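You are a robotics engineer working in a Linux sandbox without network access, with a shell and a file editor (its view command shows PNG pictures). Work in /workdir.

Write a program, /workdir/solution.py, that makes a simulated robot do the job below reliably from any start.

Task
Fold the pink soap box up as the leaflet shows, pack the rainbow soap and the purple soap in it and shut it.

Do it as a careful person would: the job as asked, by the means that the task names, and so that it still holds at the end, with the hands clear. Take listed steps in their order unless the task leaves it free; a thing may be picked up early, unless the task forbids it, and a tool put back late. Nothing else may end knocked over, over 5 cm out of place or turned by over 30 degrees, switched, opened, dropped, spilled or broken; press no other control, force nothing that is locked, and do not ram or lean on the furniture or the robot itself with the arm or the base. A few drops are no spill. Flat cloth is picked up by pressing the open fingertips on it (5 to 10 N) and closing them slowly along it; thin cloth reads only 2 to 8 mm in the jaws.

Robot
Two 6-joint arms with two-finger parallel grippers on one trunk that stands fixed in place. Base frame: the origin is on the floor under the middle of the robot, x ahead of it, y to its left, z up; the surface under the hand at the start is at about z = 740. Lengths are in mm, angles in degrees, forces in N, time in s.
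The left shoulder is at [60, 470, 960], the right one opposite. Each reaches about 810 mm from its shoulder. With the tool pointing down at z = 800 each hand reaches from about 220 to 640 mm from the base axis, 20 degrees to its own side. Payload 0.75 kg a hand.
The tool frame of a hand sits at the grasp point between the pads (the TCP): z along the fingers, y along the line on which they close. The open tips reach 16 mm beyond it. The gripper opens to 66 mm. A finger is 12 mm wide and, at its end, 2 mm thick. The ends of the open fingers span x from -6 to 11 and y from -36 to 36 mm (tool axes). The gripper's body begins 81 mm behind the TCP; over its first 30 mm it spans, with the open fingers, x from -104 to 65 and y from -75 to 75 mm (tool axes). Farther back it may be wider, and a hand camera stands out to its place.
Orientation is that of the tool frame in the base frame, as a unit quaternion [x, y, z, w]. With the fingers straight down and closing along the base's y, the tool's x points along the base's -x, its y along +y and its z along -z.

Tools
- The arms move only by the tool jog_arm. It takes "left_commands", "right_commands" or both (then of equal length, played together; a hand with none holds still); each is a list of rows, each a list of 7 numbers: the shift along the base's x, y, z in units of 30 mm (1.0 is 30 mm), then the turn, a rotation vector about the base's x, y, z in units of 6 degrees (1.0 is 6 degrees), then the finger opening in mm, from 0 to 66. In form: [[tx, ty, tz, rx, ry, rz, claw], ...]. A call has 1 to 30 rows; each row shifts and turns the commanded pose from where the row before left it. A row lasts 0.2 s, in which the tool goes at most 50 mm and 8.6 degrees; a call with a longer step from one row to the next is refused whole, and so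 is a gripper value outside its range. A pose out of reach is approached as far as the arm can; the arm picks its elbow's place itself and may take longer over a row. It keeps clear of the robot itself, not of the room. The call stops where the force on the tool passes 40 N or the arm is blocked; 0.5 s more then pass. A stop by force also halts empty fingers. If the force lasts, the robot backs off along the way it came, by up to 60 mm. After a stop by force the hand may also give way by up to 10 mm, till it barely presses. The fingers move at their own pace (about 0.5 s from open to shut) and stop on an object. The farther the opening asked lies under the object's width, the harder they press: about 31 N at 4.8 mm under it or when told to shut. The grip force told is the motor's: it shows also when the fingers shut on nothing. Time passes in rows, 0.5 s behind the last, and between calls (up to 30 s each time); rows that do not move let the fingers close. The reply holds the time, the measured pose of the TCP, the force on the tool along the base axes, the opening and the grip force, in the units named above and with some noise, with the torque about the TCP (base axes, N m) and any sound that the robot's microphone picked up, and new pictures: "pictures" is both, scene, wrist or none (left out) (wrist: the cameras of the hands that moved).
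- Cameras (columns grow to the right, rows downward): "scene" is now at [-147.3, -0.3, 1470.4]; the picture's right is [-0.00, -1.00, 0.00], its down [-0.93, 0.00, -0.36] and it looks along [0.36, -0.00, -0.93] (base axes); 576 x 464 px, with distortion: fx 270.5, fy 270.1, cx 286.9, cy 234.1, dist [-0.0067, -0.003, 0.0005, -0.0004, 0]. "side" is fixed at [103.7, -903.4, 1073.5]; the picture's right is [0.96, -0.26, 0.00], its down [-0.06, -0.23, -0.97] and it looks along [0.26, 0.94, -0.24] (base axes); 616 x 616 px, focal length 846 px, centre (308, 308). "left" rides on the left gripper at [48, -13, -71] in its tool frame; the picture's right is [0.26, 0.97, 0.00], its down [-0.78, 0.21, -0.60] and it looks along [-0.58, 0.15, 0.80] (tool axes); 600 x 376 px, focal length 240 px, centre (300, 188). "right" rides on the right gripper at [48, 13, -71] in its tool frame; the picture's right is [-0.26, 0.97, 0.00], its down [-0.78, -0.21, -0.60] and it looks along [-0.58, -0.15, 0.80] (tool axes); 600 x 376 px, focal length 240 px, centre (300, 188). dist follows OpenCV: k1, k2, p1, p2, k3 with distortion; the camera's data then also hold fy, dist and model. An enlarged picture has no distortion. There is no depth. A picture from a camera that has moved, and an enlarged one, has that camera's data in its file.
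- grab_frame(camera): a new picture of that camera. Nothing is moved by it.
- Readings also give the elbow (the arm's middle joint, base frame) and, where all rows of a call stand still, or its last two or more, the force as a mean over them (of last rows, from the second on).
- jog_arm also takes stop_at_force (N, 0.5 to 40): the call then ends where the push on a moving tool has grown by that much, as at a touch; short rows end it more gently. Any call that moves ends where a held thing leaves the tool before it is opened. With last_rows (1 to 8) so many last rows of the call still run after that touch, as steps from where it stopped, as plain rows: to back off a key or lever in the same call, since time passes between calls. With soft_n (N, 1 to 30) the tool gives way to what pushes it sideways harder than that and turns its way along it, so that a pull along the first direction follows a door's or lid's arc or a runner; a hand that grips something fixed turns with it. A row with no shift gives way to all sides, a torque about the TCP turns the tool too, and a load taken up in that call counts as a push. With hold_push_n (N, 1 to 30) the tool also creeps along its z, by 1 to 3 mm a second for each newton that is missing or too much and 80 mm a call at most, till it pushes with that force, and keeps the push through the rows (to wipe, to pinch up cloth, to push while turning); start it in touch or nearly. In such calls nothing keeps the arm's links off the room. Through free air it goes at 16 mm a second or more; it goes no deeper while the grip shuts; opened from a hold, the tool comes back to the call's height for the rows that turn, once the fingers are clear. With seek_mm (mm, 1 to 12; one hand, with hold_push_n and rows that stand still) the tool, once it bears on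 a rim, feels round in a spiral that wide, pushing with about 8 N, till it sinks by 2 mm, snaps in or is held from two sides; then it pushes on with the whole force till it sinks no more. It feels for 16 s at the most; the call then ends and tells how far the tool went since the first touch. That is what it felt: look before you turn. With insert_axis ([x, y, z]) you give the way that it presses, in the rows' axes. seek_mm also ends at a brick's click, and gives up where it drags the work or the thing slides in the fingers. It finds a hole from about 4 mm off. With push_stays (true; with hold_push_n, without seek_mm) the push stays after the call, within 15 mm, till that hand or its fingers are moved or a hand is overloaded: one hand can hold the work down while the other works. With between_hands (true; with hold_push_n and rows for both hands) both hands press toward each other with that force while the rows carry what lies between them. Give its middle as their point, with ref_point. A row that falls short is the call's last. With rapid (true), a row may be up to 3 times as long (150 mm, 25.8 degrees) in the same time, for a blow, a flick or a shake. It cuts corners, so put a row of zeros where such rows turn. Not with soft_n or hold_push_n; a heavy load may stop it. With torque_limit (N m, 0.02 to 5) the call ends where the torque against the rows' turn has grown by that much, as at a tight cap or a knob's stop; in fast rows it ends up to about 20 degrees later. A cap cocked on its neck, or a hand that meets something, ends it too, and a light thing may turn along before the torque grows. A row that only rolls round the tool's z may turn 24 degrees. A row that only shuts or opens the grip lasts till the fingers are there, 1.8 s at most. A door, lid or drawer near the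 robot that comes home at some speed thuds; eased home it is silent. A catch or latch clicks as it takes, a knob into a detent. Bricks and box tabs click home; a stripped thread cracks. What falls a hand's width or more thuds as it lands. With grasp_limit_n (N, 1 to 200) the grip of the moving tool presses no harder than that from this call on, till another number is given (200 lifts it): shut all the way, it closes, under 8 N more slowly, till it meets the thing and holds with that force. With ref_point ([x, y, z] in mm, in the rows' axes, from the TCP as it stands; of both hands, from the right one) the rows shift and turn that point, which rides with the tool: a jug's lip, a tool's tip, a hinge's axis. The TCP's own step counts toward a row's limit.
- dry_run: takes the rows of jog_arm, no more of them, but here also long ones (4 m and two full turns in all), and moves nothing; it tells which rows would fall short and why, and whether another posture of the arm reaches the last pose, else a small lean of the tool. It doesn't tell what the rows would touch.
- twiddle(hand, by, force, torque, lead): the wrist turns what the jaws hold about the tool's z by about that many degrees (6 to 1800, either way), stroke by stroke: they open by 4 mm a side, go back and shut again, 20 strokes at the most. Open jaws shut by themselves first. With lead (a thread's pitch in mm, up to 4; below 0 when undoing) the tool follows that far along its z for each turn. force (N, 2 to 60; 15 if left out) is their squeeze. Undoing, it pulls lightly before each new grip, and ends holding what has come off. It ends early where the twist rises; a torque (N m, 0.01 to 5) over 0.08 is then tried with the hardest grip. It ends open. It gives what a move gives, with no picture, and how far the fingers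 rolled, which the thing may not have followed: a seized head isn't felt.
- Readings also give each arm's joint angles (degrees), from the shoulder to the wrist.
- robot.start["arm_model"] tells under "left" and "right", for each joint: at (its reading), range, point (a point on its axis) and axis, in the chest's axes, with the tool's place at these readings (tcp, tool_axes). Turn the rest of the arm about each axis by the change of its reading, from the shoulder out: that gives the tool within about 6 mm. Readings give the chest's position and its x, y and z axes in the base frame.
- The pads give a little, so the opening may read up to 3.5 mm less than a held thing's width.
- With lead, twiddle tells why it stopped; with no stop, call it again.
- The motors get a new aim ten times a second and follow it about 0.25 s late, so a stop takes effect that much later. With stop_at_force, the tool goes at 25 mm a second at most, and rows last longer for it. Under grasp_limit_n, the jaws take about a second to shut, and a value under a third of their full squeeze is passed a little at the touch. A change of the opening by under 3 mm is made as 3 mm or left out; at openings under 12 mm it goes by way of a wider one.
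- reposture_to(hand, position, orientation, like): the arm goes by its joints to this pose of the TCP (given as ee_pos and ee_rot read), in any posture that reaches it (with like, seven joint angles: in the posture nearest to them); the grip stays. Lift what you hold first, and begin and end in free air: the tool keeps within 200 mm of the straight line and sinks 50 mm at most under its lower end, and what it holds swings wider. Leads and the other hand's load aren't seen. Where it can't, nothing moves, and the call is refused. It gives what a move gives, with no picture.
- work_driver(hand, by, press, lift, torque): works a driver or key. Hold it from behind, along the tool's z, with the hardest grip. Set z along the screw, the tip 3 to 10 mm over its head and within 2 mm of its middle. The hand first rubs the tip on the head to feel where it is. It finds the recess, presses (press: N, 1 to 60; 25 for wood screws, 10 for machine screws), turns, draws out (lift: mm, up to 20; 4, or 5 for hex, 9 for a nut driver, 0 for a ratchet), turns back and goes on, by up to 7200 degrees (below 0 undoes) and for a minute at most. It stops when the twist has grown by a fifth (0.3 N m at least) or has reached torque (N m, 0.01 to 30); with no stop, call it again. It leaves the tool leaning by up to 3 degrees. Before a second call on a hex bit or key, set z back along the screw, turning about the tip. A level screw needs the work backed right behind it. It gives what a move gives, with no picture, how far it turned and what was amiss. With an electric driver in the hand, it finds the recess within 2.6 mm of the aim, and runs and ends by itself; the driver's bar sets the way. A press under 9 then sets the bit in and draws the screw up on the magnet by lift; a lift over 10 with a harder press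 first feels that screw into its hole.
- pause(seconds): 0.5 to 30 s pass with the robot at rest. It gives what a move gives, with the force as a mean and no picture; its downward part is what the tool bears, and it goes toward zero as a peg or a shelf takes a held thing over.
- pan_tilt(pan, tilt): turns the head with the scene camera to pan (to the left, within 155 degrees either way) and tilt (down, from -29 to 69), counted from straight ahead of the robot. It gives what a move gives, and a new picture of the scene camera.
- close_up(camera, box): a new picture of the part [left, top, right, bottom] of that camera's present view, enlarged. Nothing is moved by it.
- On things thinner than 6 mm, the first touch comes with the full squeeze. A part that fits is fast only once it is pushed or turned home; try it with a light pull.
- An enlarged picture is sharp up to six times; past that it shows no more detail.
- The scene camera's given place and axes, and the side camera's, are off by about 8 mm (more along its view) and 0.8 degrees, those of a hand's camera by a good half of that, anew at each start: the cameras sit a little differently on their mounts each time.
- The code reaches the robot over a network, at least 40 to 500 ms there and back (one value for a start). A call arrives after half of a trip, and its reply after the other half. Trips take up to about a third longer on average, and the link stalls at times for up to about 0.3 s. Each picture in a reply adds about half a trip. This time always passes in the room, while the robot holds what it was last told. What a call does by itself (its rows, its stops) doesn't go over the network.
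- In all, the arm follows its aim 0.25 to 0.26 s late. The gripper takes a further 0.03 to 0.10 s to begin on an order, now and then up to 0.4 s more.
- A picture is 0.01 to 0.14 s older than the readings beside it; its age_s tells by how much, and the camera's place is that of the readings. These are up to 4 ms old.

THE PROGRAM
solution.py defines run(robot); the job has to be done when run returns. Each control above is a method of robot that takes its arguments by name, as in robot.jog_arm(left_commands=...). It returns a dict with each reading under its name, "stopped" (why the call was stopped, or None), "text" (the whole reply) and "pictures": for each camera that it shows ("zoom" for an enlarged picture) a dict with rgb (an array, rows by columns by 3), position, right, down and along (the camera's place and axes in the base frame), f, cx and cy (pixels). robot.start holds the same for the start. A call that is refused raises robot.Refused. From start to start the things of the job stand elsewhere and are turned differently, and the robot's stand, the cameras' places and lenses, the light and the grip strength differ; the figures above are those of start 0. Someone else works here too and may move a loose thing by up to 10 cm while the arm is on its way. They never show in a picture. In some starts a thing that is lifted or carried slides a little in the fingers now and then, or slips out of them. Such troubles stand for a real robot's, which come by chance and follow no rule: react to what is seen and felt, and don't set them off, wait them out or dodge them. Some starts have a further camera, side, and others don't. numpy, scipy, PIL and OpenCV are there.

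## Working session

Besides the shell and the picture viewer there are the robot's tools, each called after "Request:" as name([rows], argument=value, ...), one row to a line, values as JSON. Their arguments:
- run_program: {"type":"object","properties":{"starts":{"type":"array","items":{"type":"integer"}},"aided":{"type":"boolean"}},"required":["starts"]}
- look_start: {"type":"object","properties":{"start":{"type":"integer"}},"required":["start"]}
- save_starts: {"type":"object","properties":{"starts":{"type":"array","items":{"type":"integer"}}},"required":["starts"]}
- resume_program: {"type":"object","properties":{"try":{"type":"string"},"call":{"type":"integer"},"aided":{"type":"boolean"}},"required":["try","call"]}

Start 0 reads:
t: 0.0
left_ee_pos: [354.3, 3.7, 1002.2]
left_ee_rot: [0.001, 1.0, 0.005, -0.004]
left_ft_force: [1.1, -1.5, 1.8]
left_wrist_torque: [0.04, 0.0, -0.04]
left_gripper_width: 66.0
left_grip_force: 0.1
left_joint angles: [57.7, 51.1, 0.0, 19.5, 0.1, 110.1, 57.6]
left_elbow: [205.0, 240.8, 1101.9]
right_ee_pos: [346.7, -359.0, 1077.8]
right_ee_rot: [-0.001, 1.0, 0.0, -0.004]
right_ft_force: [1.0, 0.5, 0.1]
right_wrist_torque: [0.01, 0.0, -0.03]
right_gripper_width: 66.0
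right_grip_force: 0.0
right_joint angles: [21.0, -9.5, 0.0, 97.3, 0.2, 92.7, 20.9]
right_elbow: [68.1, -467.0, 1266.0]
chest position: [0.0, -0.0, 960.1]
chest axes: [[1.0, 0.0, 0.0], [0.0, 1.0, 0.0], [0.0, 0.0, 1.0]]
head pan, tilt: [-0.3, 68.8]
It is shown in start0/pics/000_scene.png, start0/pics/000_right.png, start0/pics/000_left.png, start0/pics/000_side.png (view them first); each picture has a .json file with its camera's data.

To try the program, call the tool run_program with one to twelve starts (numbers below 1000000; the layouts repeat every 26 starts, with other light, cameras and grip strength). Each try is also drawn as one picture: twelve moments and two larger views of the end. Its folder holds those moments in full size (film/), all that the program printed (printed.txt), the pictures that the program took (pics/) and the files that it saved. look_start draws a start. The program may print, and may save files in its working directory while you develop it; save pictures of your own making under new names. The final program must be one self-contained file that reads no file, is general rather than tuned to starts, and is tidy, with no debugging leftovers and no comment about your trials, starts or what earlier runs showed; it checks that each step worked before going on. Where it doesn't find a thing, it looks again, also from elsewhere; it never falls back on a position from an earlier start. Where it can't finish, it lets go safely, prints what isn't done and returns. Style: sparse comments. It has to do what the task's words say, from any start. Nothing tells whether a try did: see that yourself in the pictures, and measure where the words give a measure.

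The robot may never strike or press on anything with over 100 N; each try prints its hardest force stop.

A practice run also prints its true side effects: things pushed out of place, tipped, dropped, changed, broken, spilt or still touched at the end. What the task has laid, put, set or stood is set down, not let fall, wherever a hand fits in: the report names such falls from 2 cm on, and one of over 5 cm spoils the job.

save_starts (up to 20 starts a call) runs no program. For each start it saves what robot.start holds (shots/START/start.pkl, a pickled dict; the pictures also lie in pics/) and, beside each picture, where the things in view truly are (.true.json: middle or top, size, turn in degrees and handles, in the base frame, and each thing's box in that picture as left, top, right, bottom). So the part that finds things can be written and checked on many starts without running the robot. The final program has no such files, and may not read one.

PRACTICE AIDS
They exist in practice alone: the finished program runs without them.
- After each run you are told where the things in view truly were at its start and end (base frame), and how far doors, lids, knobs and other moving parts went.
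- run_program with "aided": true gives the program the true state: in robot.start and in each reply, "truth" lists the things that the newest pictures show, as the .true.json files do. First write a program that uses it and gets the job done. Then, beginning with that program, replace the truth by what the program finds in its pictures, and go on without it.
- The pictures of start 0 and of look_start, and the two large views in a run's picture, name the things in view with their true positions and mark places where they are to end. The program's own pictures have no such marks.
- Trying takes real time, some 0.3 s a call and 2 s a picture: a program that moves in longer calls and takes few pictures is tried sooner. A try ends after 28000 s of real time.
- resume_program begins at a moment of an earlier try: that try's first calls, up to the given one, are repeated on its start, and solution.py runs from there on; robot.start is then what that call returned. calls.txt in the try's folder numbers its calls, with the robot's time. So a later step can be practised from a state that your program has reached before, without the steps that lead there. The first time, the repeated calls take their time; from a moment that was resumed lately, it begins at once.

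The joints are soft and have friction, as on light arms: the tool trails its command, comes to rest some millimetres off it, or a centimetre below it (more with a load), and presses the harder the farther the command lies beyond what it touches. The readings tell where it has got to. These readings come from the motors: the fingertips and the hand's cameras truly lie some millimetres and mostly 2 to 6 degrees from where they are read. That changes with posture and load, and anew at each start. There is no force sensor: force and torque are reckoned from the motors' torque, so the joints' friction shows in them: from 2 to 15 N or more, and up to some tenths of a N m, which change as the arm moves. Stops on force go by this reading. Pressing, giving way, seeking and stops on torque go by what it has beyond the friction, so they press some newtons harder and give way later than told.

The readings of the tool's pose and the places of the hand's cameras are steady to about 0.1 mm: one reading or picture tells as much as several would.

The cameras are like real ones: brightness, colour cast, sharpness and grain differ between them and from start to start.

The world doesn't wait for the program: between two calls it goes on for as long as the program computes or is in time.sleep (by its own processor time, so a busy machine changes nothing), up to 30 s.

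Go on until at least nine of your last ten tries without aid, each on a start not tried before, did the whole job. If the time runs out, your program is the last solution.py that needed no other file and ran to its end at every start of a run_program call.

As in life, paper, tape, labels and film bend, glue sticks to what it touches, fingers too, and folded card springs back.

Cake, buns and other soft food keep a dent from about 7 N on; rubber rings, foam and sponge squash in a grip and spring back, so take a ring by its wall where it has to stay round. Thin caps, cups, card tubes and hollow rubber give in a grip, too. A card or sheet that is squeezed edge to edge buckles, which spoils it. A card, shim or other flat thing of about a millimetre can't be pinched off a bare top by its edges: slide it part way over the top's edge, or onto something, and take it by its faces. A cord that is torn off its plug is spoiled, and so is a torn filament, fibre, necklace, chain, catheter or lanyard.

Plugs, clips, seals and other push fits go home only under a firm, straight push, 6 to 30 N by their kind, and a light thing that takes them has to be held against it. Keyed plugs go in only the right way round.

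```bash
cd /workdir; ls -laR . | head -50; cat start0/pics/*.json; nproc; free -g; python3 -c "import cv2, numpy, scipy; print(cv2.__version__, numpy.__version__, scipy.__version__)"
```

```text
.:
total 16
drwxr-xr-x  4 agent agent 4096 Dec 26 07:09 .
drwxr-xr-x 22 root  root  4096 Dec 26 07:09 ..
drwxr-xr-x  2 agent agent 4096 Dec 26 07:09 pics
drwxr-xr-x  3 agent agent 4096 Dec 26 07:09 start0

./pics:
total 8
drwxr-xr-x 2 agent agent 4096 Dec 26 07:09 .
drwxr-xr-x 4 agent agent 4096 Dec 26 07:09 ..

./start0:
total 12
drwxr-xr-x 3 agent agent 4096 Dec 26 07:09 .
drwxr-xr-x 4 agent agent 4096 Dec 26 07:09 ..
drwxr-xr-x 2 agent agent 4096 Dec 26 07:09 pics

./start0/pics:
total 1472
drwxr-xr-x 2 agent agent   4096 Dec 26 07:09 .
drwxr-xr-x 3 agent agent   4096 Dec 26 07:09 ..
-rw-r--r-- 1 agent agent    194 Jan  1  1970 000_left.json
-rw-r--r-- 1 agent agent 311017 Jan  1  1970 000_left.png
-rw-r--r-- 1 agent agent    196 Jan  1  1970 000_right.json
-rw-r--r-- 1 agent agent 305818 Jan  1  1970 000_right.png
-rw-r--r-- 1 agent agent    271 Jan  1  1970 000_scene.json
-rw-r--r-- 1 agent agent 359016 Jan  1  1970 000_scene.png
-rw-r--r-- 1 agent agent    197 Jan  1  1970 000_side.json
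-rw-r--r-- 1 agent agent 501664 Jan  1  1970 000_side.png
{"position": [307.0, -9.0, 1072.7], "right": [-0.2535, 0.9673, 0.0094], "down": [0.7808, 0.1989, 0.5922], "along": [0.571, 0.1574, -0.8057], "f": 240.3, "cx": 300.0, "cy": 188.0, "age_s": 0.103}{"position": [300.6, -346.7, 1149.4], "right": [0.2555, 0.9668, -0.004], "down": [0.78, -0.2037, 0.5917], "along": [0.5713, -0.1543, -0.8061], "f": 240.3, "cx": 300.0, "cy": 188.0, "age_s": 0.109}{"position": [-147.3, -0.3, 1470.4], "right": [-0.0046, -1.0, 0.0], "down": [-0.932, 0.0043, -0.3624], "along": [0.3624, -0.0017, -0.932], "f": 270.5, "cx": 286.9, "cy": 234.1, "fy": 270.1, "dist": [-0.0067, -0.003, 0.0005, -0.0004, 0], "model": "radial", "age_s": 0.094}{"position": [103.7, -903.4, 1073.5], "right": [0.9645, -0.2643, 0.0], "down": [-0.0623, -0.2275, -0.9718], "along": [0.2568, 0.9372, -0.2359], "f": 846.2, "cx": 308.0, "cy": 308.0, "age_s": 0.103}2
               total        used        free      shared  buff/cache   available
Mem:               3           0           3           0           0           3
Swap:              0           0           0
4.12.0 2.3.5 1.16.1
```

View /workdir/start0/pics/000_scene.png

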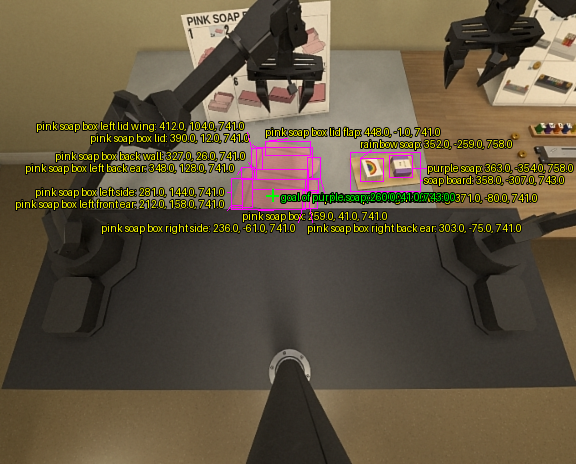

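View /workdir/start0/pics/000_right.png

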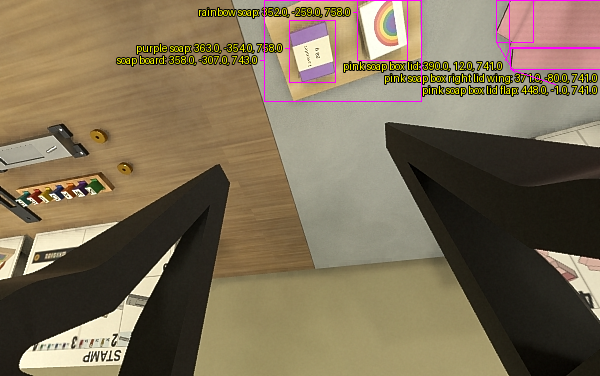

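View /workdir/start0/pics/000_left.png

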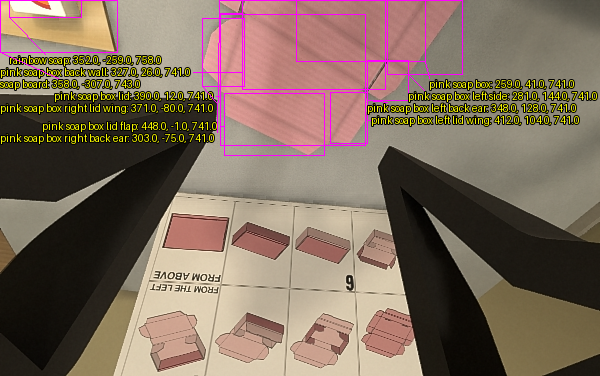

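View /workdir/start0/pics/000_side.png

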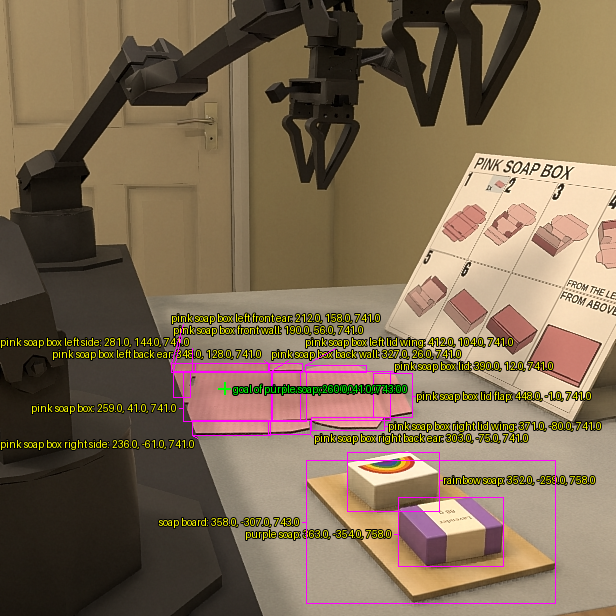

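Request:
save_starts(starts=[0,1,2,3,4,5,6,7,8,9,10,11,12])

```text
shots/0: start.pkl, pics/000_scene.true.json, pics/000_right.true.json, pics/000_left.true.json, pics/000_side.true.json
shots/1: start.pkl, pics/000_scene.true.json, pics/000_right.true.json, pics/000_left.true.json, pics/000_side.true.json
shots/2: start.pkl, pics/000_scene.true.json, pics/000_right.true.json, pics/000_left.true.json, pics/000_side.true.json
shots/3: start.pkl, pics/000_scene.true.json, pics/000_right.true.json, pics/000_left.true.json, pics/000_side.true.json
shots/4: start.pkl, pics/000_scene.true.json, pics/000_right.true.json, pics/000_left.true.json, pics/000_side.true.json
shots/5: start.pkl, pics/000_scene.true.json, pics/000_right.true.json, pics/000_left.true.json, pics/000_side.true.json
shots/6: start.pkl, pics/000_scene.true.json, pics/000_right.true.json, pics/000_left.true.json, pics/000_side.true.json
shots/7: start.pkl, pics/000_scene.true.json, pics/000_right.true.json, pics/000_left.true.json, pics/000_side.true.json
shots/8: start.pkl, pics/000_scene.true.json, pics/000_right.true.json, pics/000_left.true.json, pics/000_side.true.json
shots/9: start.pkl, pics/000_scene.true.json, pics/000_right.true.json, pics/000_left.true.json, pics/000_side.true.json
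shots/10: start.pkl, pics/000_scene.true.json, pics/000_right.true.json, pics/000_left.true.json, pics/000_side.true.json
shots/11: start.pkl, pics/000_scene.true.json, pics/000_right.true.json, pics/000_left.true.json, pics/000_side.true.json
shots/12: start.pkl, pics/000_scene.true.json, pics/000_right.true.json, pics/000_left.true.json, pics/000_side.true.json
```

Request:
save_starts(starts=[13,14,15,16,17,18,19,20,21,22,23,24,25])

```text
shots/13: start.pkl, pics/000_scene.true.json, pics/000_right.true.json, pics/000_left.true.json, pics/000_side.true.json
shots/14: start.pkl, pics/000_scene.true.json, pics/000_right.true.json, pics/000_left.true.json, pics/000_side.true.json
shots/15: start.pkl, pics/000_scene.true.json, pics/000_right.true.json, pics/000_left.true.json, pics/000_side.true.json
shots/16: start.pkl, pics/000_scene.true.json, pics/000_right.true.json, pics/000_left.true.json, pics/000_side.true.json
shots/17: start.pkl, pics/000_scene.true.json, pics/000_right.true.json, pics/000_left.true.json, pics/000_side.true.json
shots/18: start.pkl, pics/000_scene.true.json, pics/000_right.true.json, pics/000_left.true.json, pics/000_side.true.json
shots/19: start.pkl, pics/000_scene.true.json, pics/000_right.true.json, pics/000_left.true.json, pics/000_side.true.json
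shots/20: start.pkl, pics/000_scene.true.json, pics/000_right.true.json, pics/000_left.true.json, pics/000_side.true.json
shots/21: start.pkl, pics/000_scene.true.json, pics/000_right.true.json, pics/000_left.true.json, pics/000_side.true.json
shots/22: start.pkl, pics/000_scene.true.json, pics/000_right.true.json, pics/000_left.true.json, pics/000_side.true.json
shots/23: start.pkl, pics/000_scene.true.json, pics/000_right.true.json, pics/000_left.true.json, pics/000_side.true.json
shots/24: start.pkl, pics/000_scene.true.json, pics/000_right.true.json, pics/000_left.true.json, pics/000_side.true.json
shots/25: start.pkl, pics/000_scene.true.json, pics/000_right.true.json, pics/000_left.true.json, pics/000_side.true.json
```

```bash
cd /workdir; ls shots/0 shots/0/pics; cat shots/0/pics/000_scene.true.json; python3 -c "
import pickle
s=pickle.load(open('shots/0/start.pkl','rb'))
for k,v in s.items():
    if k=='pictures':
        for c,p in v.items(): print(c,{a:(b if a!='rgb' else b.shape) for a,b in p.items()})
    else: print(k,repr(v))
"
```

```text
shots/0:
pics
start.pkl

shots/0/pics:
000_left.json
000_left.png
000_left.true.json
000_right.json
000_right.png
000_right.true.json
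000_scene.json
000_scene.png
000_scene.true.json
000_side.json
000_side.png
000_side.true.json
{"time_s": 0.0, "things": [{"name": "pink soap box", "centre": [259.0, 41.0, 741.0], "size": [173.0, 103.0, 3.0], "yaw": -102.0, "tilt": 0, "foot_top_z": [740.0, 743.0], "box": [242, 179, 305, 209]}, {"name": "rainbow soap", "centre": [352.0, -259.0, 758.0], "size": [64.0, 50.0, 24.0], "yaw": -169.0, "tilt": 0, "foot_top_z": [746.0, 770.0], "box": [360, 158, 383, 181]}, {"name": "pink soap box inside", "top": [260.0, 41.0, 743.0], "size": [146.0, 66.0], "yaw": -102.0}, {"name": "purple soap", "centre": [363.0, -354.0, 758.0], "size": [64.0, 50.0, 24.0], "yaw": -176.0, "tilt": 0, "foot_top_z": [746.0, 770.0], "box": [389, 155, 412, 177]}, {"name": "pink soap box lid", "centre": [390.0, 12.0, 741.0], "moves": "turns", "axis": [-0.22, -0.98, 0.0], "pivot": [344.0, 23.0, 741.0], "now": -0.0, "shut_open": [90.0, 0.0], "box": [256, 147, 312, 179]}, {"name": "pink soap box back wall", "centre": [327.0, 26.0, 741.0], "moves": "turns", "axis": [-0.22, -0.98, 0.0], "pivot": [309.0, 30.0, 741.0], "now": -0.0, "shut_open": [90.0, 0.0], "box": [252, 169, 308, 189]}, {"name": "pink soap box right lid wing", "centre": [371.0, -80.0, 741.0], "handles": [[377.0, -89.0, 741.0]], "moves": "turns", "axis": [-0.98, 0.22, 0.0], "pivot": [372.0, -68.0, 741.0], "now": 0.0, "shut_open": [90.0, 0.0], "box": [307, 157, 320, 178]}, {"name": "pink soap box lid flap", "centre": [448.0, -1.0, 741.0], "handles": [[454.0, -2.0, 741.0]], "moves": "turns", "axis": [-0.22, -0.98, 0.0], "pivot": [435.0, 2.0, 741.0], "now": 0.0, "shut_open": [90.0, 0.0], "box": [265, 141, 310, 155]}, {"name": "pink soap box right back ear", "centre": [303.0, -75.0, 741.0], "handles": [[319.0, -75.0, 741.0]], "moves": "turns", "axis":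 [-0.22, -0.98, 0.0], "pivot": [283.0, -72.0, 741.0], "now": 0.0, "shut_open": [90.0, 0.0], "box": [307, 179, 318, 192]}, {"name": "pink soap box left lid wing", "centre": [412.0, 104.0, 741.0], "handles": [[421.0, 110.0, 741.0]], "moves": "turns", "axis": [0.98, -0.22, 0.0], "pivot": [407.0, 93.0, 741.0], "now": 0.0, "shut_open": [90.0, 0.0], "box": [251, 148, 262, 169]}, {"name": "pink soap box left back ear", "centre": [348.0, 128.0, 741.0], "handles": [[361.0, 118.0, 741.0]], "moves": "turns", "axis": [-0.22, -0.98, 0.0], "pivot": [328.0, 134.0, 741.0], "now": 0.0, "shut_open": [90.0, 0.0], "box": [241, 167, 254, 179]}, {"name": "pink soap box right side", "centre": [236.0, -61.0, 741.0], "moves": "turns", "axis": [-0.98, 0.22, 0.0], "pivot": [240.0, -43.0, 741.0], "now": 0.0, "shut_open": [90.0, 0.0], "box": [302, 190, 317, 208]}, {"name": "pink soap box left side", "centre": [281.0, 144.0, 741.0], "moves": "turns", "axis": [0.98, -0.22, 0.0], "pivot": [277.0, 126.0, 741.0], "now": 0.0, "shut_open": [90.0, 0.0], "box": [231, 178, 252, 207]}, {"name": "pink soap box front wall", "centre": [190.0, 56.0, 741.0], "moves": "turns", "axis": [0.22, 0.98, 0.0], "pivot": [208.0, 53.0, 741.0], "now": -0.0, "shut_open": [90.0, 0.0]}, {"name": "pink soap box left front ear", "centre": [212.0, 158.0, 741.0], "handles": [[195.0, 155.0, 741.0]], "moves": "turns", "axis": [0.22, 0.98, 0.0], "pivot": [234.0, 155.0, 741.0], "now": 0.0, "shut_open": [90.0, 0.0], "box": [231, 205, 242, 209]}, {"name": "soap board", "centre": [358.0, -307.0, 743.0], "size": [120.0, 200.0, 6.0], "yaw": -173.0, "tilt": 0, "foot_top_z": [740.0, 746.0], "box": [350, 152, 420, 191]}]}stopped None
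text 't: 0.0\nleft_ee_pos: [354.3, 3.7, 1002.2]\nleft_ee_rot: [0.001, 1.0, 0.005, -0.004]\nleft_ft_force: [1.1, -1.5, 1.8]\nleft_wrist_torque: [0.04, 0.0, -0.04]\nleft_gripper_width: 66.0\nleft_grip_force: 0.1\nleft_joint angles: [57.7, 51.1, 0.0, 19.5, 0.1, 110.1, 57.6]\nleft_elbow: [205.0, 240.8, 1101.9]\nright_ee_pos: [346.7, -359.0, 1077.8]\nright_ee_rot: [-0.001, 1.0, 0.0, -0.004]\nright_ft_force: [1.0, 0.5, 0.1]\nright_wrist_torque: [0.01, 0.0, -0.03]\nright_gripper_width: 66.0\nright_grip_force: 0.0\nright_joint angles: [21.0, -9.5, 0.0, 97.3, 0.2, 92.7, 20.9]\nright_elbow: [68.1, -467.0, 1266.0]\nchest position: [0.0, -0.0, 960.1]\nchest axes: [[1.0, 0.0, 0.0], [0.0, 1.0, 0.0], [0.0, 0.0, 1.0]]\nhead pan, tilt: [-0.3, 68.8]'
t 0.0
left_ee_pos [354.3, 3.7, 1002.2]
left_ee_rot [0.001, 1.0, 0.005, -0.004]
left_ft_force [1.1, -1.5, 1.8]
left_wrist_torque [0.04, 0.0, -0.04]
left_gripper_width 66.0
left_grip_force 0.1
left_joint angles [57.7, 51.1, 0.0, 19.5, 0.1, 110.1, 57.6]
left_elbow [205.0, 240.8, 1101.9]
right_ee_pos [346.7, -359.0, 1077.8]
right_ee_rot [-0.001, 1.0, 0.0, -0.004]
right_ft_force [1.0, 0.5, 0.1]
right_wrist_torque [0.01, 0.0, -0.03]
right_gripper_width 66.0
right_grip_force 0.0
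right_joint angles [21.0, -9.5, 0.0, 97.3, 0.2, 92.7, 20.9]
right_elbow [68.1, -467.0, 1266.0]
chest position [0.0, -0.0, 960.1]
chest axes [[1.0, 0.0, 0.0], [0.0, 1.0, 0.0], [0.0, 0.0, 1.0]]
head pan, tilt [-0.3, 68.8]
scene {'position': array([-1.4730e+02, -3.0000e-01,  1.4704e+03]), 'right': array([-0.0046, -1.    ,  0.    ]), 'down': array([-0.932 ,  0.0043, -0.3624]), 'along': array([ 0.3624, -0.0017, -0.932 ]), 'f': 270.5, 'cx': 286.9, 'cy': 234.1, 'fy': 270.1, 'dist': array([-0.0067, -0.003 ,  0.0005, -0.0004,  0.    ]), 'model': 'radial', 'age_s': 0.094, 'rgb': (464, 576, 3)}
right {'position': array([ 300.6, -346.7, 1149.4]), 'right': array([ 0.2555,  0.9668, -0.004 ]), 'down': array([ 0.78  , -0.2037,  0.5917]), 'along': array([ 0.5713, -0.1543, -0.8061]), 'f': 240.3, 'cx': 300.0, 'cy': 188.0, 'age_s': 0.109, 'rgb': (376, 600, 3)}
left {'position': array([ 307. ,   -9. , 1072.7]), 'right': array([-0.2535,  0.9673,  0.0094]), 'down': array([0.7808, 0.1989, 0.5922]), 'along': array([ 0.571 ,  0.1574, -0.8057]), 'f': 240.3, 'cx': 300.0, 'cy': 188.0, 'age_s': 0.103, 'rgb': (376, 600, 3)}
side {'position': array([ 103.7, -903.4, 1073.5]), 'right': array([ 0.9645, -0.2643,  0.    ]), 'down': array([-0.0623, -0.2275, -0.9718]), 'along': array([ 0.2568,  0.9372, -0.2359]), 'f': 846.2, 'cx': 308.0, 'cy': 308.0, 'age_s': 0.103, 'rgb': (616, 616, 3)}
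arm_model {'left': {'at': [57.7, 51.08, 0.0, 19.51, 0.12, 110.14, 57.6], 'range': [[-175.0, 175.0], [-104.0, 70.0], [0.0, 0.0], [2.0, 178.0], [-175.0, 175.0], [-105.0, 126.0], [-175.0, 175.0]], 'point': [[60.0, 470.0, -48.1], [60.0, 470.0, 0.0], [60.0, 470.0, 0.0], [204.7, 241.1, 142.1], [305.5, 81.6, 208.6], [355.9, 1.9, 241.8], [355.0, 2.9, 137.1]], 'axis': [[0.0, 0.0, -1.0], [0.8453, 0.5343, 0.0], [0.0, 0.0, 0.0], [0.8453, 0.5343, 0.0], [-0.5039, 0.7973, -0.3323], [0.8457, 0.5337, -0.0019], [0.0084, -0.0097, 0.9999]], 'slides': [False, False, False, False, False, False, False], 'tcp': [354.3, 3.8, 42.1], 'tool_axes': [[-1.0, 0.0017, 0.0076], [0.0018, 1.0, 0.0097], [-0.0076, 0.0097, -0.9999]]}, 'right': {'at': [21.04, -9.53, 0.0, 97.27, 0.15, 92.68, 20.94], 'range': [[-175.0, 175.0], [-104.0, 70.0], [0.0, 0.0], [2.0, 178.0], [-175.0, 175.0], [-105.0, 126.0], [-175.0, 175.0]], 'point': [[60.0, -470.0, -48.0], [60.0, -470.0, 0.0], [60.0, -470.0, 0.0], [68.5, -466.7, 305.7], [255.0, -395.0, 313.6], [348.2, -359.1, 317.5], [347.4, -359.1, 212.8]], 'axis': [[0.0, 0.0, 1.0], [-0.359, 0.9333, 0.0], [0.0, 0.0, 0.0], [-0.359, 0.9333, 0.0], [0.9326, 0.3588, 0.0394], [-0.3591, 0.9333, 0.0027], [-0.0079, -0.0001, -1.0]], 'slides': [False, False, False, False, False, False, False], 'tcp': [346.7, -359.1, 117.8], 'tool_axes': [[-1.0, -0.0011, 0.0071], [-0.0011, 1.0, -0.0001], [-0.0071, -0.0001, -1.0]]}}
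```

```bash
cd /workdir; mkdir -p dev; cat > dev/mont.py <<'E'
import sys,cv2,numpy as np
def mont(files,cols,scale=1.0,labels=None):
    ims=[cv2.imread(f) if isinstance(f,str) else f for f in files]
    ims=[cv2.resize(i,None,fx=scale,fy=scale,interpolation=cv2.INTER_AREA if scale<1 else cv2.INTER_CUBIC) for i in ims]
    h=max(i.shape[0] for i in ims);w=max(i.shape[1] for i in ims)
    rows=(len(ims)+cols-1)//cols
    o=np.zeros((rows*h,cols*w,3),np.uint8)
    for k,i in enumerate(ims):
        r,c=divmod(k,cols); o[r*h:r*h+i.shape[0],c*w:c*w+i.shape[1]]=i
        l=labels[k] if labels else (files[k].split('/')[-1][:-4] if isinstance(files[k],str) else str(k))
        cv2.putText(o,l,(c*w+3,r*h+14),0,0.45,(0,255,255),1)
    return o
if __name__=='__main__':
    cv2.imwrite(sys.argv[1],mont(sys.argv[4:],int(sys.argv[2]),float(sys.argv[3])))
E
python3 - <<'E'
import json,glob,pickle
for s in range(26):
    T={}
    for f in glob.glob(f'shots/{s}/pics/*.true.json'):
        for t in json.load(open(f))['things']: T[t['name']]=t
    st=pickle.load(open(f'shots/{s}/start.pkl','rb'))
    print(s,list(st['pictures']),[ (n,T[n]['centre'],T[n]['yaw'],T[n]['size']) for n in T if 'yaw' in T[n] and 'centre' in T[n]], st['left_ee_pos'],st['right_ee_pos'],st['chest position'])
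E
python3 - <<'E'
import sys; sys.path.insert(0,'/workdir/dev')
from mont import *
ims=[cv2.imread(f'/workdir/shots/{s}/pics/000_scene.png')[0:260,100:500] for s in range(12)]
cv2.imwrite('/workdir/dev/m.png',mont(ims,4,1.0))
E
```

```text
0 ['scene', 'right', 'left', 'side'] [('pink soap box', [259.0, 41.0, 741.0], -102.0, [173.0, 103.0, 3.0]), ('rainbow soap', [352.0, -259.0, 758.0], -169.0, [64.0, 50.0, 24.0]), ('purple soap', [363.0, -354.0, 758.0], -176.0, [64.0, 50.0, 24.0]), ('soap board', [358.0, -307.0, 743.0], -173.0, [120.0, 200.0, 6.0])] [354.3, 3.7, 1002.2] [346.7, -359.0, 1077.8] [0.0, -0.0, 960.1]
1 ['scene', 'right', 'left', 'side'] [('pink soap box', [337.0, 184.0, 741.0], 150.0, [173.0, 103.0, 3.0]), ('rainbow soap', [295.0, -188.0, 758.0], -58.0, [64.0, 50.0, 24.0]), ('purple soap', [380.0, -142.0, 758.0], -65.0, [64.0, 50.0, 24.0]), ('soap board', [338.0, -165.0, 743.0], -62.0, [120.0, 200.0, 6.0])] [398.6, 235.0, 1023.2] [393.6, -139.3, 972.9] [-0.1, 0.0, 959.9]
2 ['scene', 'right', 'left', 'side'] [('pink soap box', [366.0, 105.0, 741.0], -121.0, [173.0, 103.0, 3.0]), ('rainbow soap', [416.0, -230.0, 758.0], 79.0, [64.0, 50.0, 24.0]), ('purple soap', [323.0, -206.0, 758.0], 72.0, [64.0, 50.0, 24.0]), ('soap board', [370.0, -218.0, 743.0], 75.0, [120.0, 200.0, 6.0])] [270.9, 103.3, 1069.1] [316.5, -159.4, 1045.5] [-0.0, 0.1, 960.0]
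3 ['scene', 'right', 'left', 'side'] [('pink soap box', [391.0, 170.0, 741.0], -180.0, [173.0, 103.0, 3.0]), ('rainbow soap', [380.0, -108.0, 758.0], -169.0, [64.0, 50.0, 24.0]), ('purple soap', [391.0, -204.0, 758.0], -176.0, [64.0, 50.0, 24.0]), ('soap board', [386.0, -156.0, 743.0], -173.0, [120.0, 200.0, 6.0])] [367.0, 201.6, 1044.0] [322.4, -146.1, 1014.3] [-0.0, 0.1, 959.9]
4 ['scene', 'right', 'left', 'side'] [('pink soap box', [392.0, 175.0, 741.0], -11.0, [173.0, 103.0, 3.0]), ('rainbow soap', [343.0, -151.0, 758.0], -168.0, [64.0, 50.0, 24.0]), ('purple soap', [356.0, -246.0, 758.0], -175.0, [64.0, 50.0, 24.0]), ('soap board', [349.0, -198.0, 743.0], -172.0, [120.0, 200.0, 6.0])] [316.3, 160.3, 1044.2] [325.2, -141.0, 1058.7] [0.1, -0.0, 960.1]
5 ['scene', 'right', 'left', 'side'] [('pink soap box', [378.0, 115.0, 741.0], 32.0, [173.0, 103.0, 3.0]), ('rainbow soap', [369.0, -202.0, 758.0], -69.0, [64.0, 50.0, 24.0]), ('purple soap', [461.0, -175.0, 758.0], -76.0, [64.0, 50.0, 24.0]), ('soap board', [415.0, -189.0, 743.0], -73.0, [120.0, 200.0, 6.0])] [331.7, 124.8, 1045.6] [323.9, -143.0, 1059.7] [0.0, 0.2, 960.0]
6 ['scene', 'right', 'left', 'side'] [('pink soap box', [327.0, 244.0, 741.0], 8.0, [173.0, 103.0, 3.0]), ('rainbow soap', [495.0, -44.0, 758.0], 83.0, [64.0, 50.0, 24.0]), ('purple soap', [401.0, -26.0, 758.0], 76.0, [64.0, 50.0, 24.0]), ('soap board', [448.0, -35.0, 743.0], 79.0, [120.0, 200.0, 6.0])] [341.1, 324.6, 994.1] [353.2, -17.5, 973.7] [-0.0, -0.0, 959.9]
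7 ['scene', 'right', 'left', 'side'] [('pink soap box', [327.0, 120.0, 741.0], 8.0, [173.0, 103.0, 3.0]), ('rainbow soap', [435.0, -205.0, 758.0], 6.0, [64.0, 50.0, 24.0]), ('purple soap', [431.0, -109.0, 758.0], -1.0, [64.0, 50.0, 24.0]), ('soap board', [433.0, -157.0, 743.0], 2.0, [120.0, 200.0, 6.0])] [369.1, 196.7, 1008.3] [336.4, -109.5, 1000.9] [0.2, 0.0, 959.8]
8 ['scene', 'right', 'left', 'side'] [('pink soap box', [351.0, 97.0, 741.0], -118.0, [173.0, 103.0, 3.0]), ('rainbow soap', [343.0, -281.0, 758.0], -29.0, [64.0, 50.0, 24.0]), ('purple soap', [395.0, -200.0, 758.0], -36.0, [64.0, 50.0, 24.0]), ('soap board', [369.0, -241.0, 743.0], -33.0, [120.0, 200.0, 6.0])] [277.3, 85.4, 1057.7] [363.4, -206.3, 989.3] [-0.1, -0.1, 960.1]
9 ['scene', 'right', 'left', 'side'] [('pink soap box', [322.0, 53.0, 741.0], -87.0, [173.0, 103.0, 3.0]), ('rainbow soap', [406.0, -261.0, 758.0], -165.0, [64.0, 50.0, 24.0]), ('purple soap', [424.0, -355.0, 758.0], -172.0, [64.0, 50.0, 24.0]), ('soap board', [415.0, -308.0, 743.0], -169.0, [120.0, 200.0, 6.0])] [289.8, 6.0, 1043.2] [448.6, -357.9, 1014.4] [0.2, 0.1, 960.1]
10 ['scene', 'right', 'left', 'side'] [('pink soap box', [328.0, 167.0, 741.0], -147.0, [173.0, 103.0, 3.0]), ('rainbow soap', [294.0, -324.0, 758.0], -20.0, [64.0, 50.0, 24.0]), ('purple soap', [334.0, -236.0, 758.0], -27.0, [64.0, 50.0, 24.0]), ('soap board', [314.0, -280.0, 743.0], -24.0, [120.0, 200.0, 6.0])] [375.7, 183.7, 1020.4] [318.9, -154.7, 1029.8] [0.0, 0.0, 960.1]
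11 ['scene', 'right', 'left', 'side'] [('pink soap box', [341.0, 54.0, 741.0], -117.0, [173.0, 103.0, 3.0]), ('rainbow soap', [404.0, -203.0, 758.0], 73.0, [64.0, 50.0, 24.0]), ('purple soap', [315.0, -169.0, 758.0], 66.0, [64.0, 50.0, 24.0]), ('soap board', [360.0, -186.0, 743.0], 69.0, [120.0, 200.0, 6.0])] [284.6, 57.3, 1077.0] [313.9, -163.9, 1073.8] [0.0, 0.1, 959.9]
12 ['scene', 'right', 'left', 'side'] [('pink soap box', [365.0, 243.0, 741.0], 172.0, [173.0, 103.0, 3.0]), ('rainbow soap', [546.0, -178.0, 758.0], 67.0, [64.0, 50.0, 24.0]), ('purple soap', [460.0, -134.0, 758.0], 60.0, [64.0, 50.0, 24.0]), ('soap board', [503.0, -156.0, 743.0], 63.0, [120.0, 200.0, 6.0])] [356.0, 220.3, 1058.2] [341.2, -93.2, 984.6] [0.0, 0.1, 959.9]
13 ['scene', 'right', 'left', 'side'] [('pink soap box', [331.0, 227.0, 741.0], -123.0, [173.0, 103.0, 3.0]), ('rainbow soap', [367.0, -187.0, 758.0], 36.0, [64.0, 50.0, 24.0]), ('purple soap', [317.0, -106.0, 758.0], 29.0, [64.0, 50.0, 24.0]), ('soap board', [342.0, -147.0, 743.0], 32.0, [120.0, 200.0, 6.0])] [360.6, 211.6, 1058.9] [283.4, -63.1, 1070.6] [0.0, 0.0, 960.1]
14 ['scene', 'right', 'left', 'side'] [('pink soap box', [398.0, 52.0, 741.0], -71.0, [173.0, 103.0, 3.0]), ('rainbow soap', [341.0, -308.0, 758.0], -55.0, [64.0, 50.0, 24.0]), ('purple soap', [423.0, -259.0, 758.0], -62.0, [64.0, 50.0, 24.0]), ('soap board', [382.0, -284.0, 743.0], -59.0, [120.0, 200.0, 6.0])] [348.1, 63.9, 992.2] [373.8, -295.9, 1015.8] [-0.1, 0.1, 960.1]
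15 ['scene', 'right', 'left', 'side'] [('pink soap box', [350.0, 93.0, 741.0], -9.0, [173.0, 103.0, 3.0]), ('rainbow soap', [416.0, -259.0, 758.0], 45.0, [64.0, 50.0, 24.0]), ('purple soap', [353.0, -187.0, 758.0], 38.0, [64.0, 50.0, 24.0])] [334.7, 115.0, 1017.4] [312.5, -167.2, 1054.2] [-0.1, -0.2, 960.1]
16 ['scene', 'right', 'left', 'side'] [('pink soap box', [304.0, 155.0, 741.0], 6.0, [173.0, 103.0, 3.0]), ('rainbow soap', [359.0, -67.0, 758.0], -122.0, [64.0, 50.0, 24.0]), ('purple soap', [437.0, -124.0, 758.0], -129.0, [64.0, 50.0, 24.0])] [362.5, 207.2, 1000.3] [330.8, -127.0, 1049.7] [0.1, -0.1, 959.9]
17 ['scene', 'right', 'left', 'side'] [('pink soap box', [382.0, 97.0, 741.0], -96.0, [173.0, 103.0, 3.0]), ('rainbow soap', [320.0, -131.0, 758.0], -130.0, [64.0, 50.0, 24.0]), ('purple soap', [389.0, -198.0, 758.0], -137.0, [64.0, 50.0, 24.0]), ('soap board', [354.0, -165.0, 743.0], -134.0, [120.0, 200.0, 6.0])] [274.3, 95.7, 1057.2] [314.7, -161.8, 1064.7] [0.2, 0.1, 960.0]
18 ['scene', 'right', 'left', 'side'] [('pink soap box', [274.0, 105.0, 741.0], -79.0, [173.0, 103.0, 3.0]), ('rainbow soap', [396.0, -175.0, 758.0], 19.0, [64.0, 50.0, 24.0]), ('purple soap', [371.0, -82.0, 758.0], 12.0, [64.0, 50.0, 24.0]), ('soap board', [383.0, -129.0, 743.0], 15.0, [120.0, 200.0, 6.0])] [330.2, 129.1, 1029.5] [318.2, -154.9, 1041.1] [-0.1, -0.1, 960.1]
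19 ['scene', 'right', 'left', 'side'] [('pink soap box', [388.0, 100.0, 741.0], -58.0, [173.0, 103.0, 3.0]), ('rainbow soap', [413.0, -279.0, 758.0], -84.0, [64.0, 50.0, 24.0]), ('purple soap', [509.0, -276.0, 758.0], -91.0, [64.0, 50.0, 24.0])] [336.2, 111.5, 987.8] [343.0, -239.7, 1078.1] [0.1, 0.1, 960.1]
20 ['scene', 'right', 'left', 'side'] [('pink soap box', [324.0, 251.0, 741.0], -143.0, [173.0, 103.0, 3.0]), ('rainbow soap', [321.0, -153.0, 758.0], -145.0, [64.0, 50.0, 24.0]), ('purple soap', [371.0, -235.0, 758.0], -152.0, [64.0, 50.0, 24.0]), ('soap board', [346.0, -194.0, 743.0], -149.0, [120.0, 200.0, 6.0])] [350.8, 228.2, 1057.8] [347.6, -67.3, 1003.2] [-0.0, -0.1, 959.8]
21 ['scene', 'right', 'left', 'side'] [('pink soap box', [389.0, 66.0, 741.0], -114.0, [173.0, 103.0, 3.0]), ('rainbow soap', [428.0, -242.0, 758.0], -8.0, [64.0, 50.0, 24.0]), ('purple soap', [447.0, -148.0, 758.0], -15.0, [64.0, 50.0, 24.0]), ('soap board', [437.0, -195.0, 743.0], -12.0, [120.0, 200.0, 6.0])] [275.0, 92.8, 1054.8] [362.2, -209.9, 1047.0] [-0.2, 0.0, 960.1]
22 ['scene', 'right', 'left', 'side'] [('pink soap box', [382.0, 127.0, 741.0], -18.0, [173.0, 103.0, 3.0]), ('rainbow soap', [411.0, -116.0, 758.0], 116.0, [64.0, 50.0, 24.0]), ('purple soap', [321.0, -152.0, 758.0], 109.0, [64.0, 50.0, 24.0]), ('soap board', [366.0, -134.0, 743.0], 112.0, [120.0, 200.0, 6.0])] [326.9, 136.1, 1003.6] [364.9, -204.5, 989.8] [0.1, -0.0, 960.0]
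23 ['scene', 'right', 'left', 'side'] [('pink soap box', [348.0, 167.0, 741.0], 152.0, [173.0, 103.0, 3.0]), ('rainbow soap', [318.0, -181.0, 758.0], -90.0, [64.0, 50.0, 24.0]), ('purple soap', [414.0, -188.0, 758.0], -97.0, [64.0, 50.0, 24.0]), ('soap board', [366.0, -184.0, 743.0], -94.0, [120.0, 200.0, 6.0])] [338.6, 104.1, 989.7] [385.6, -160.6, 977.9] [-0.1, 0.0, 960.1]
24 ['scene', 'right', 'left', 'side'] [('pink soap box', [353.0, 101.0, 741.0], -32.0, [173.0, 103.0, 3.0]), ('rainbow soap', [419.0, -136.0, 758.0], -115.0, [64.0, 50.0, 24.0]), ('purple soap', [502.0, -183.0, 758.0], -122.0, [64.0, 50.0, 24.0])] [321.7, 147.4, 1018.6] [311.7, -168.2, 1068.3] [0.2, 0.0, 960.0]
25 ['scene', 'right', 'left', 'side'] [('pink soap box', [376.0, 97.0, 741.0], -7.0, [173.0, 103.0, 3.0]), ('rainbow soap', [499.0, -362.0, 758.0], 3.0, [64.0, 50.0, 24.0]), ('purple soap', [500.0, -266.0, 758.0], -4.0, [64.0, 50.0, 24.0]), ('soap board', [500.0, -314.0, 743.0], -1.0, [120.0, 200.0, 6.0])] [352.1, 34.5, 974.5] [480.1, -335.9, 973.9] [-0.0, -0.0, 960.1]
```

View /workdir/dev/m.png

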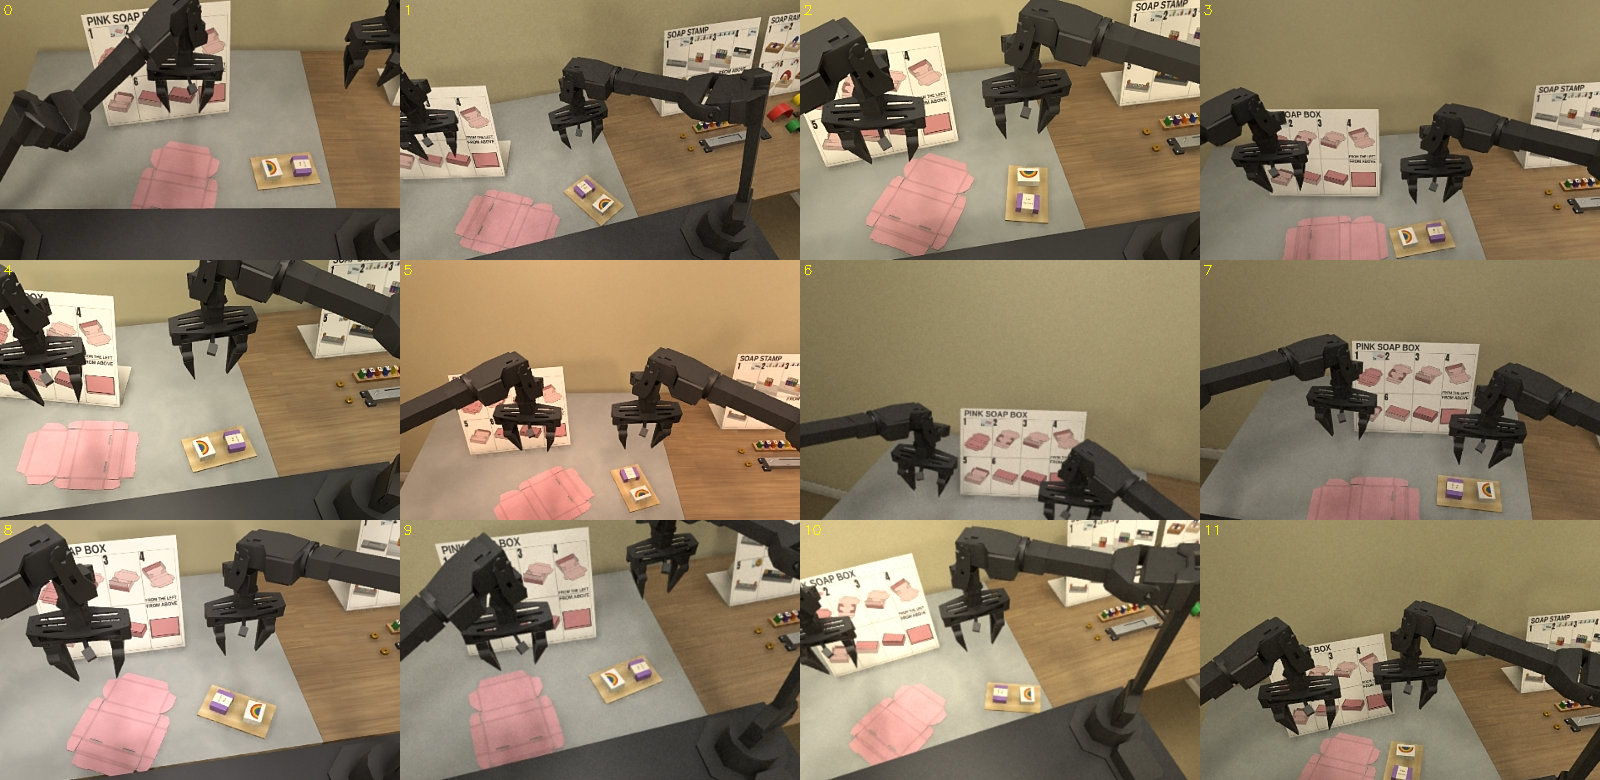

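```bash
cd /workdir; python3 - <<'E'
import json,glob,pickle
for s in (7,4,3):
    T={}
    for f in glob.glob(f'shots/{s}/pics/*.true.json'):
        for t in json.load(open(f))['things']: T[t['name']]=t
    import numpy as np
    b=T['pink soap box']; a=np.radians(b['yaw']); R=np.array([[np.cos(a),np.sin(a),0],[-np.sin(a),np.cos(a),0],[0,0,1]]); c=np.array(b['centre'])
    print(s)
    for n,t in T.items():
        if 'pivot' in t: print('  ',n, 'c',(R@(t['centre']-c)).round(1),'piv',(R@(t['pivot']-c)).round(1),'ax',(R@t['axis']).round(1),[ (R@(h-c)).round(1) for h in t.get('handles',[])],t['shut_open'])
        else: print('  ',t)
E
cat > solution.py <<'E'
def run(robot):
    r=robot.jog_arm(left_commands=[[0,1,0.3,0,0,0,66]]*6,right_commands=[[0,-1,0.3,0,0,0,66]]*6,pictures='both')
    print(r['text'])
    r=robot.close_up(camera='scene',box=[240,70,390,190])
    print(r['text'], r['pictures']['zoom']['rgb'].shape)
    r=robot.close_up(camera='scene',box=[245,90,315,140])
    r=robot.close_up(camera='scene',box=[310,90,380,140])
    r=robot.close_up(camera='scene',box=[245,130,315,180])
    r=robot.close_up(camera='scene',box=[310,130,380,180])
    r=robot.close_up(camera='scene',box=[195,200,335,300])
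    print(dir(robot))
E
```

```text
7
   {'name': 'pink soap box', 'centre': [327.0, 120.0, 741.0], 'size': [173.0, 103.0, 3.0], 'yaw': 8.0, 'tilt': 0, 'foot_top_z': [740.0, 743.0], 'box': [190, 0, 284, 98]}
   {'name': 'rainbow soap', 'centre': [435.0, -205.0, 758.0], 'size': [64.0, 50.0, 24.0], 'yaw': 6.0, 'tilt': 0, 'foot_top_z': [746.0, 770.0]}
   {'name': 'pink soap box inside', 'top': [327.0, 122.0, 743.0], 'size': [146.0, 66.0], 'yaw': 8.0}
   {'name': 'purple soap', 'centre': [431.0, -109.0, 758.0], 'size': [64.0, 50.0, 24.0], 'yaw': -1.0, 'tilt': 0, 'foot_top_z': [746.0, 770.0], 'box': [0, 27, 70, 98]}
   pink soap box right back ear c [104.5  68.1   0. ] piv [105.7  47.8   0. ] ax [ 1. -0.  0.] [array([100.5,  82.8,   0. ])] [90.0, 0.0]
   pink soap box back wall c [ 0.7 69.6  0. ] piv [ 0.2 51.5  0. ] ax [ 1. -0.  0.] [] [90.0, 0.0]
   pink soap box right lid wing c [ 95.9 136.    0. ] piv [ 82.4 133.8   0. ] ax [-0. -1.  0.] [array([102.9, 143.1,   0. ])] [90.0, 0.0]
   pink soap box lid c [  0.7 134.2   0. ] piv [ 0.2 87.8  0. ] ax [ 1. -0.  0.] [] [90.0, 0.0]
   {'name': 'soap board', 'centre': [433.0, -157.0, 743.0], 'size': [120.0, 200.0, 6.0], 'yaw': 2.0, 'tilt': 0, 'foot_top_z': [740.0, 746.0], 'box': [0, 0, 103, 118]}
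   pink soap box right side c [104.9  -0.6   0. ] piv [86.7 -1.1  0. ] ax [-0. -1.  0.] [] [90.0, 0.0]
   pink soap box inner wall c [  -0.6 -112.     0. ] piv [ -1.2 -94.8   0. ] ax [-1.  0.  0.] [array([  -1., -122.,    0.])] [90.0, 0.0]
   pink soap box wall top c [ -0.6 -90.8   0. ] piv [ -0.2 -87.8   0. ] ax [-1.  0.  0.] [] [90.0, 0.0]
   pink soap box lid flap c [  1.1 194.7   0. ] piv [  1.1 180.6   0. ] ax [ 1. -0.  0.] [array([  1. , 200.8,   0. ])] [90.0, 0.0]
   pink soap box front wall c [ -0.7 -69.6   0. ] piv [ -0.2 -51.5   0. ] ax [-1.  0.  0.] [] [90.0, 0.0]
   pink soap box right front ear c [104.1 -71.2   0. ] piv [105.2 -49.1   0. ] ax [-1.  0.  0.] [array([ 99.9, -86.7,   0. ])] [90.0, 0.0]
   pink soap box left back ear c [-104.4   69.2    0. ] piv [-105.2   49.1    0. ] ax [ 1. -0.  0.] [array([-96.2,  84.2,   0. ])] [90.0, 0.0]
4
   {'name': 'pink soap box', 'centre': [392.0, 175.0, 741.0], 'size': [173.0, 103.0, 3.0], 'yaw': -11.0, 'tilt': 0, 'foot_top_z': [740.0, 743.0], 'box': [243, 37, 349, 167]}
   {'name': 'rainbow soap', 'centre': [343.0, -151.0, 758.0], 'size': [64.0, 50.0, 24.0], 'yaw': -168.0, 'tilt': 0, 'foot_top_z': [746.0, 770.0], 'box': [2, 0, 76, 41]}
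   {'name': 'pink soap box inside', 'top': [392.0, 176.0, 743.0], 'size': [146.0, 66.0], 'yaw': -11.0}
   {'name': 'purple soap', 'centre': [356.0, -246.0, 758.0], 'size': [64.0, 50.0, 24.0], 'yaw': -175.0, 'tilt': 0, 'foot_top_z': [746.0, 770.0]}
   pink soap box left side c [-104.7   -1.     0. ] piv [-86.3  -1.5   0. ] ax [-0.  1.  0.] [] [90.0, 0.0]
   pink soap box left front ear c [-103.3  -71.     0. ] piv [-104.6  -48.9    0. ] ax [-1. -0.  0.] [array([-96. , -87.9,   0. ])] [90.0, 0.0]
   pink soap box front wall c [  0.4 -70.2   0. ] piv [  0.9 -51.8   0. ] ax [-1. -0.  0.] [] [90.0, 0.0]
   pink soap box wall top c [  0.5 -91.6   0. ] piv [  0.9 -88.5   0. ] ax [-1. -0.  0.] [] [90.0, 0.0]
   pink soap box left back ear c [-104.8   67.2    0. ] piv [-105.8   46.7    0. ] ax [1. 0. 0.] [array([-97.6,  82.9,   0. ])] [90.0, 0.0]
   {'name': 'soap board', 'centre': [349.0, -198.0, 743.0], 'size': [120.0, 200.0, 6.0], 'yaw': -172.0, 'tilt': 0, 'foot_top_z': [740.0, 746.0], 'box': [0, 0, 107, 66]}
   pink soap box inner wall c [   0.6 -113.     0. ] piv [  1.1 -94.5   0. ] ax [-1. -0.  0.] [array([   1.3, -122. ,    0. ])] [90.0, 0.0]
   pink soap box back wall c [-0.2 69.2  0. ] piv [ 0.3 51.   0. ] ax [1. 0. 0.] [] [90.0, 0.0]
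   pink soap box left lid wing c [-95.6 135.3   0. ] piv [-83.  133.6   0. ] ax [-0.  1.  0.] [array([-103.2,  142.9,    0. ])] [90.0, 0.0]
   pink soap box lid c [ -0.6 134.3   0. ] piv [-0.7 87.5  0. ] ax [1. 0. 0.] [] [90.0, 0.0]
   pink soap box right side c [104.9   0.    0. ] piv [86.5  0.5  0. ] ax [ 0. -1.  0.] [] [90.0, 0.0]
   pink soap box right front ear c [105.3 -70.2   0. ] piv [106.  -47.6   0. ] ax [-1. -0.  0.] [array([101.3, -86.3,   0. ])] [90.0, 0.0]
3
   {'name': 'pink soap box', 'centre': [391.0, 170.0, 741.0], 'size': [173.0, 103.0, 3.0], 'yaw': -180.0, 'tilt': 0, 'foot_top_z': [740.0, 743.0], 'box': [238, 0, 333, 133]}
   {'name': 'rainbow soap', 'centre': [380.0, -108.0, 758.0], 'size': [64.0, 50.0, 24.0], 'yaw': -169.0, 'tilt': 0, 'foot_top_z': [746.0, 770.0], 'box': [25, 0, 93, 35]}
   {'name': 'pink soap box inside', 'top': [391.0, 168.0, 743.0], 'size': [146.0, 66.0], 'yaw': -180.0}
   {'name': 'purple soap', 'centre': [391.0, -204.0, 758.0], 'size': [64.0, 50.0, 24.0], 'yaw': -176.0, 'tilt': 0, 'foot_top_z': [746.0, 770.0], 'box': [0, 0, 14, 26]}
   {'name': 'soap board', 'centre': [386.0, -156.0, 743.0], 'size': [120.0, 200.0, 6.0], 'yaw': -173.0, 'tilt': 0, 'foot_top_z': [740.0, 746.0], 'box': [0, 0, 122, 61]}
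   pink soap box lid flap c [  0. 194.   0.] piv [  0. 181.   0.] ax [ 1. -0.  0.] [array([  0., 201.,   0.])] [90.0, 0.0]
   pink soap box front wall c [ -0. -70.   0.] piv [ -0. -52.   0.] ax [-1.  0.  0.] [] [90.0, 0.0]
   pink soap box wall top c [ -0. -91.   0.] piv [ -0. -88.   0.] ax [-1.  0.  0.] [] [90.0, 0.0]
   pink soap box inner wall c [  -0. -112.    0.] piv [ -0. -94.   0.] ax [-1.  0.  0.] [array([  -0., -122.,    0.])] [90.0, 0.0]
   pink soap box right side c [105.  -0.   0.] piv [87. -0.  0.] ax [-0. -1.  0.] [] [90.0, 0.0]
   pink soap box right front ear c [105. -70.   0.] piv [106. -48.   0.] ax [-1.  0.  0.] [array([101., -86.,   0.])] [90.0, 0.0]
   pink soap box back wall c [ 0. 70.  0.] piv [ 0. 52.  0.] ax [ 1. -0.  0.] [] [90.0, 0.0]
   pink soap box right lid wing c [ 95. 137.   0.] piv [ 82. 134.   0.] ax [-0. -1.  0.] [array([102., 144.,   0.])] [90.0, 0.0]
   pink soap box right back ear c [105.  69.   0.] piv [106.  48.   0.] ax [ 1. -0.  0.] [array([101.,  84.,   0.])] [90.0, 0.0]
   pink soap box left side c [-104.    0.    0.] piv [-86.   0.   0.] ax [0. 1. 0.] [] [90.0, 0.0]
   pink soap box left front ear c [-104.  -70.    0.] piv [-105.  -48.    0.] ax [-1.  0.  0.] [array([-96., -87.,   0.])] [90.0, 0.0]
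```

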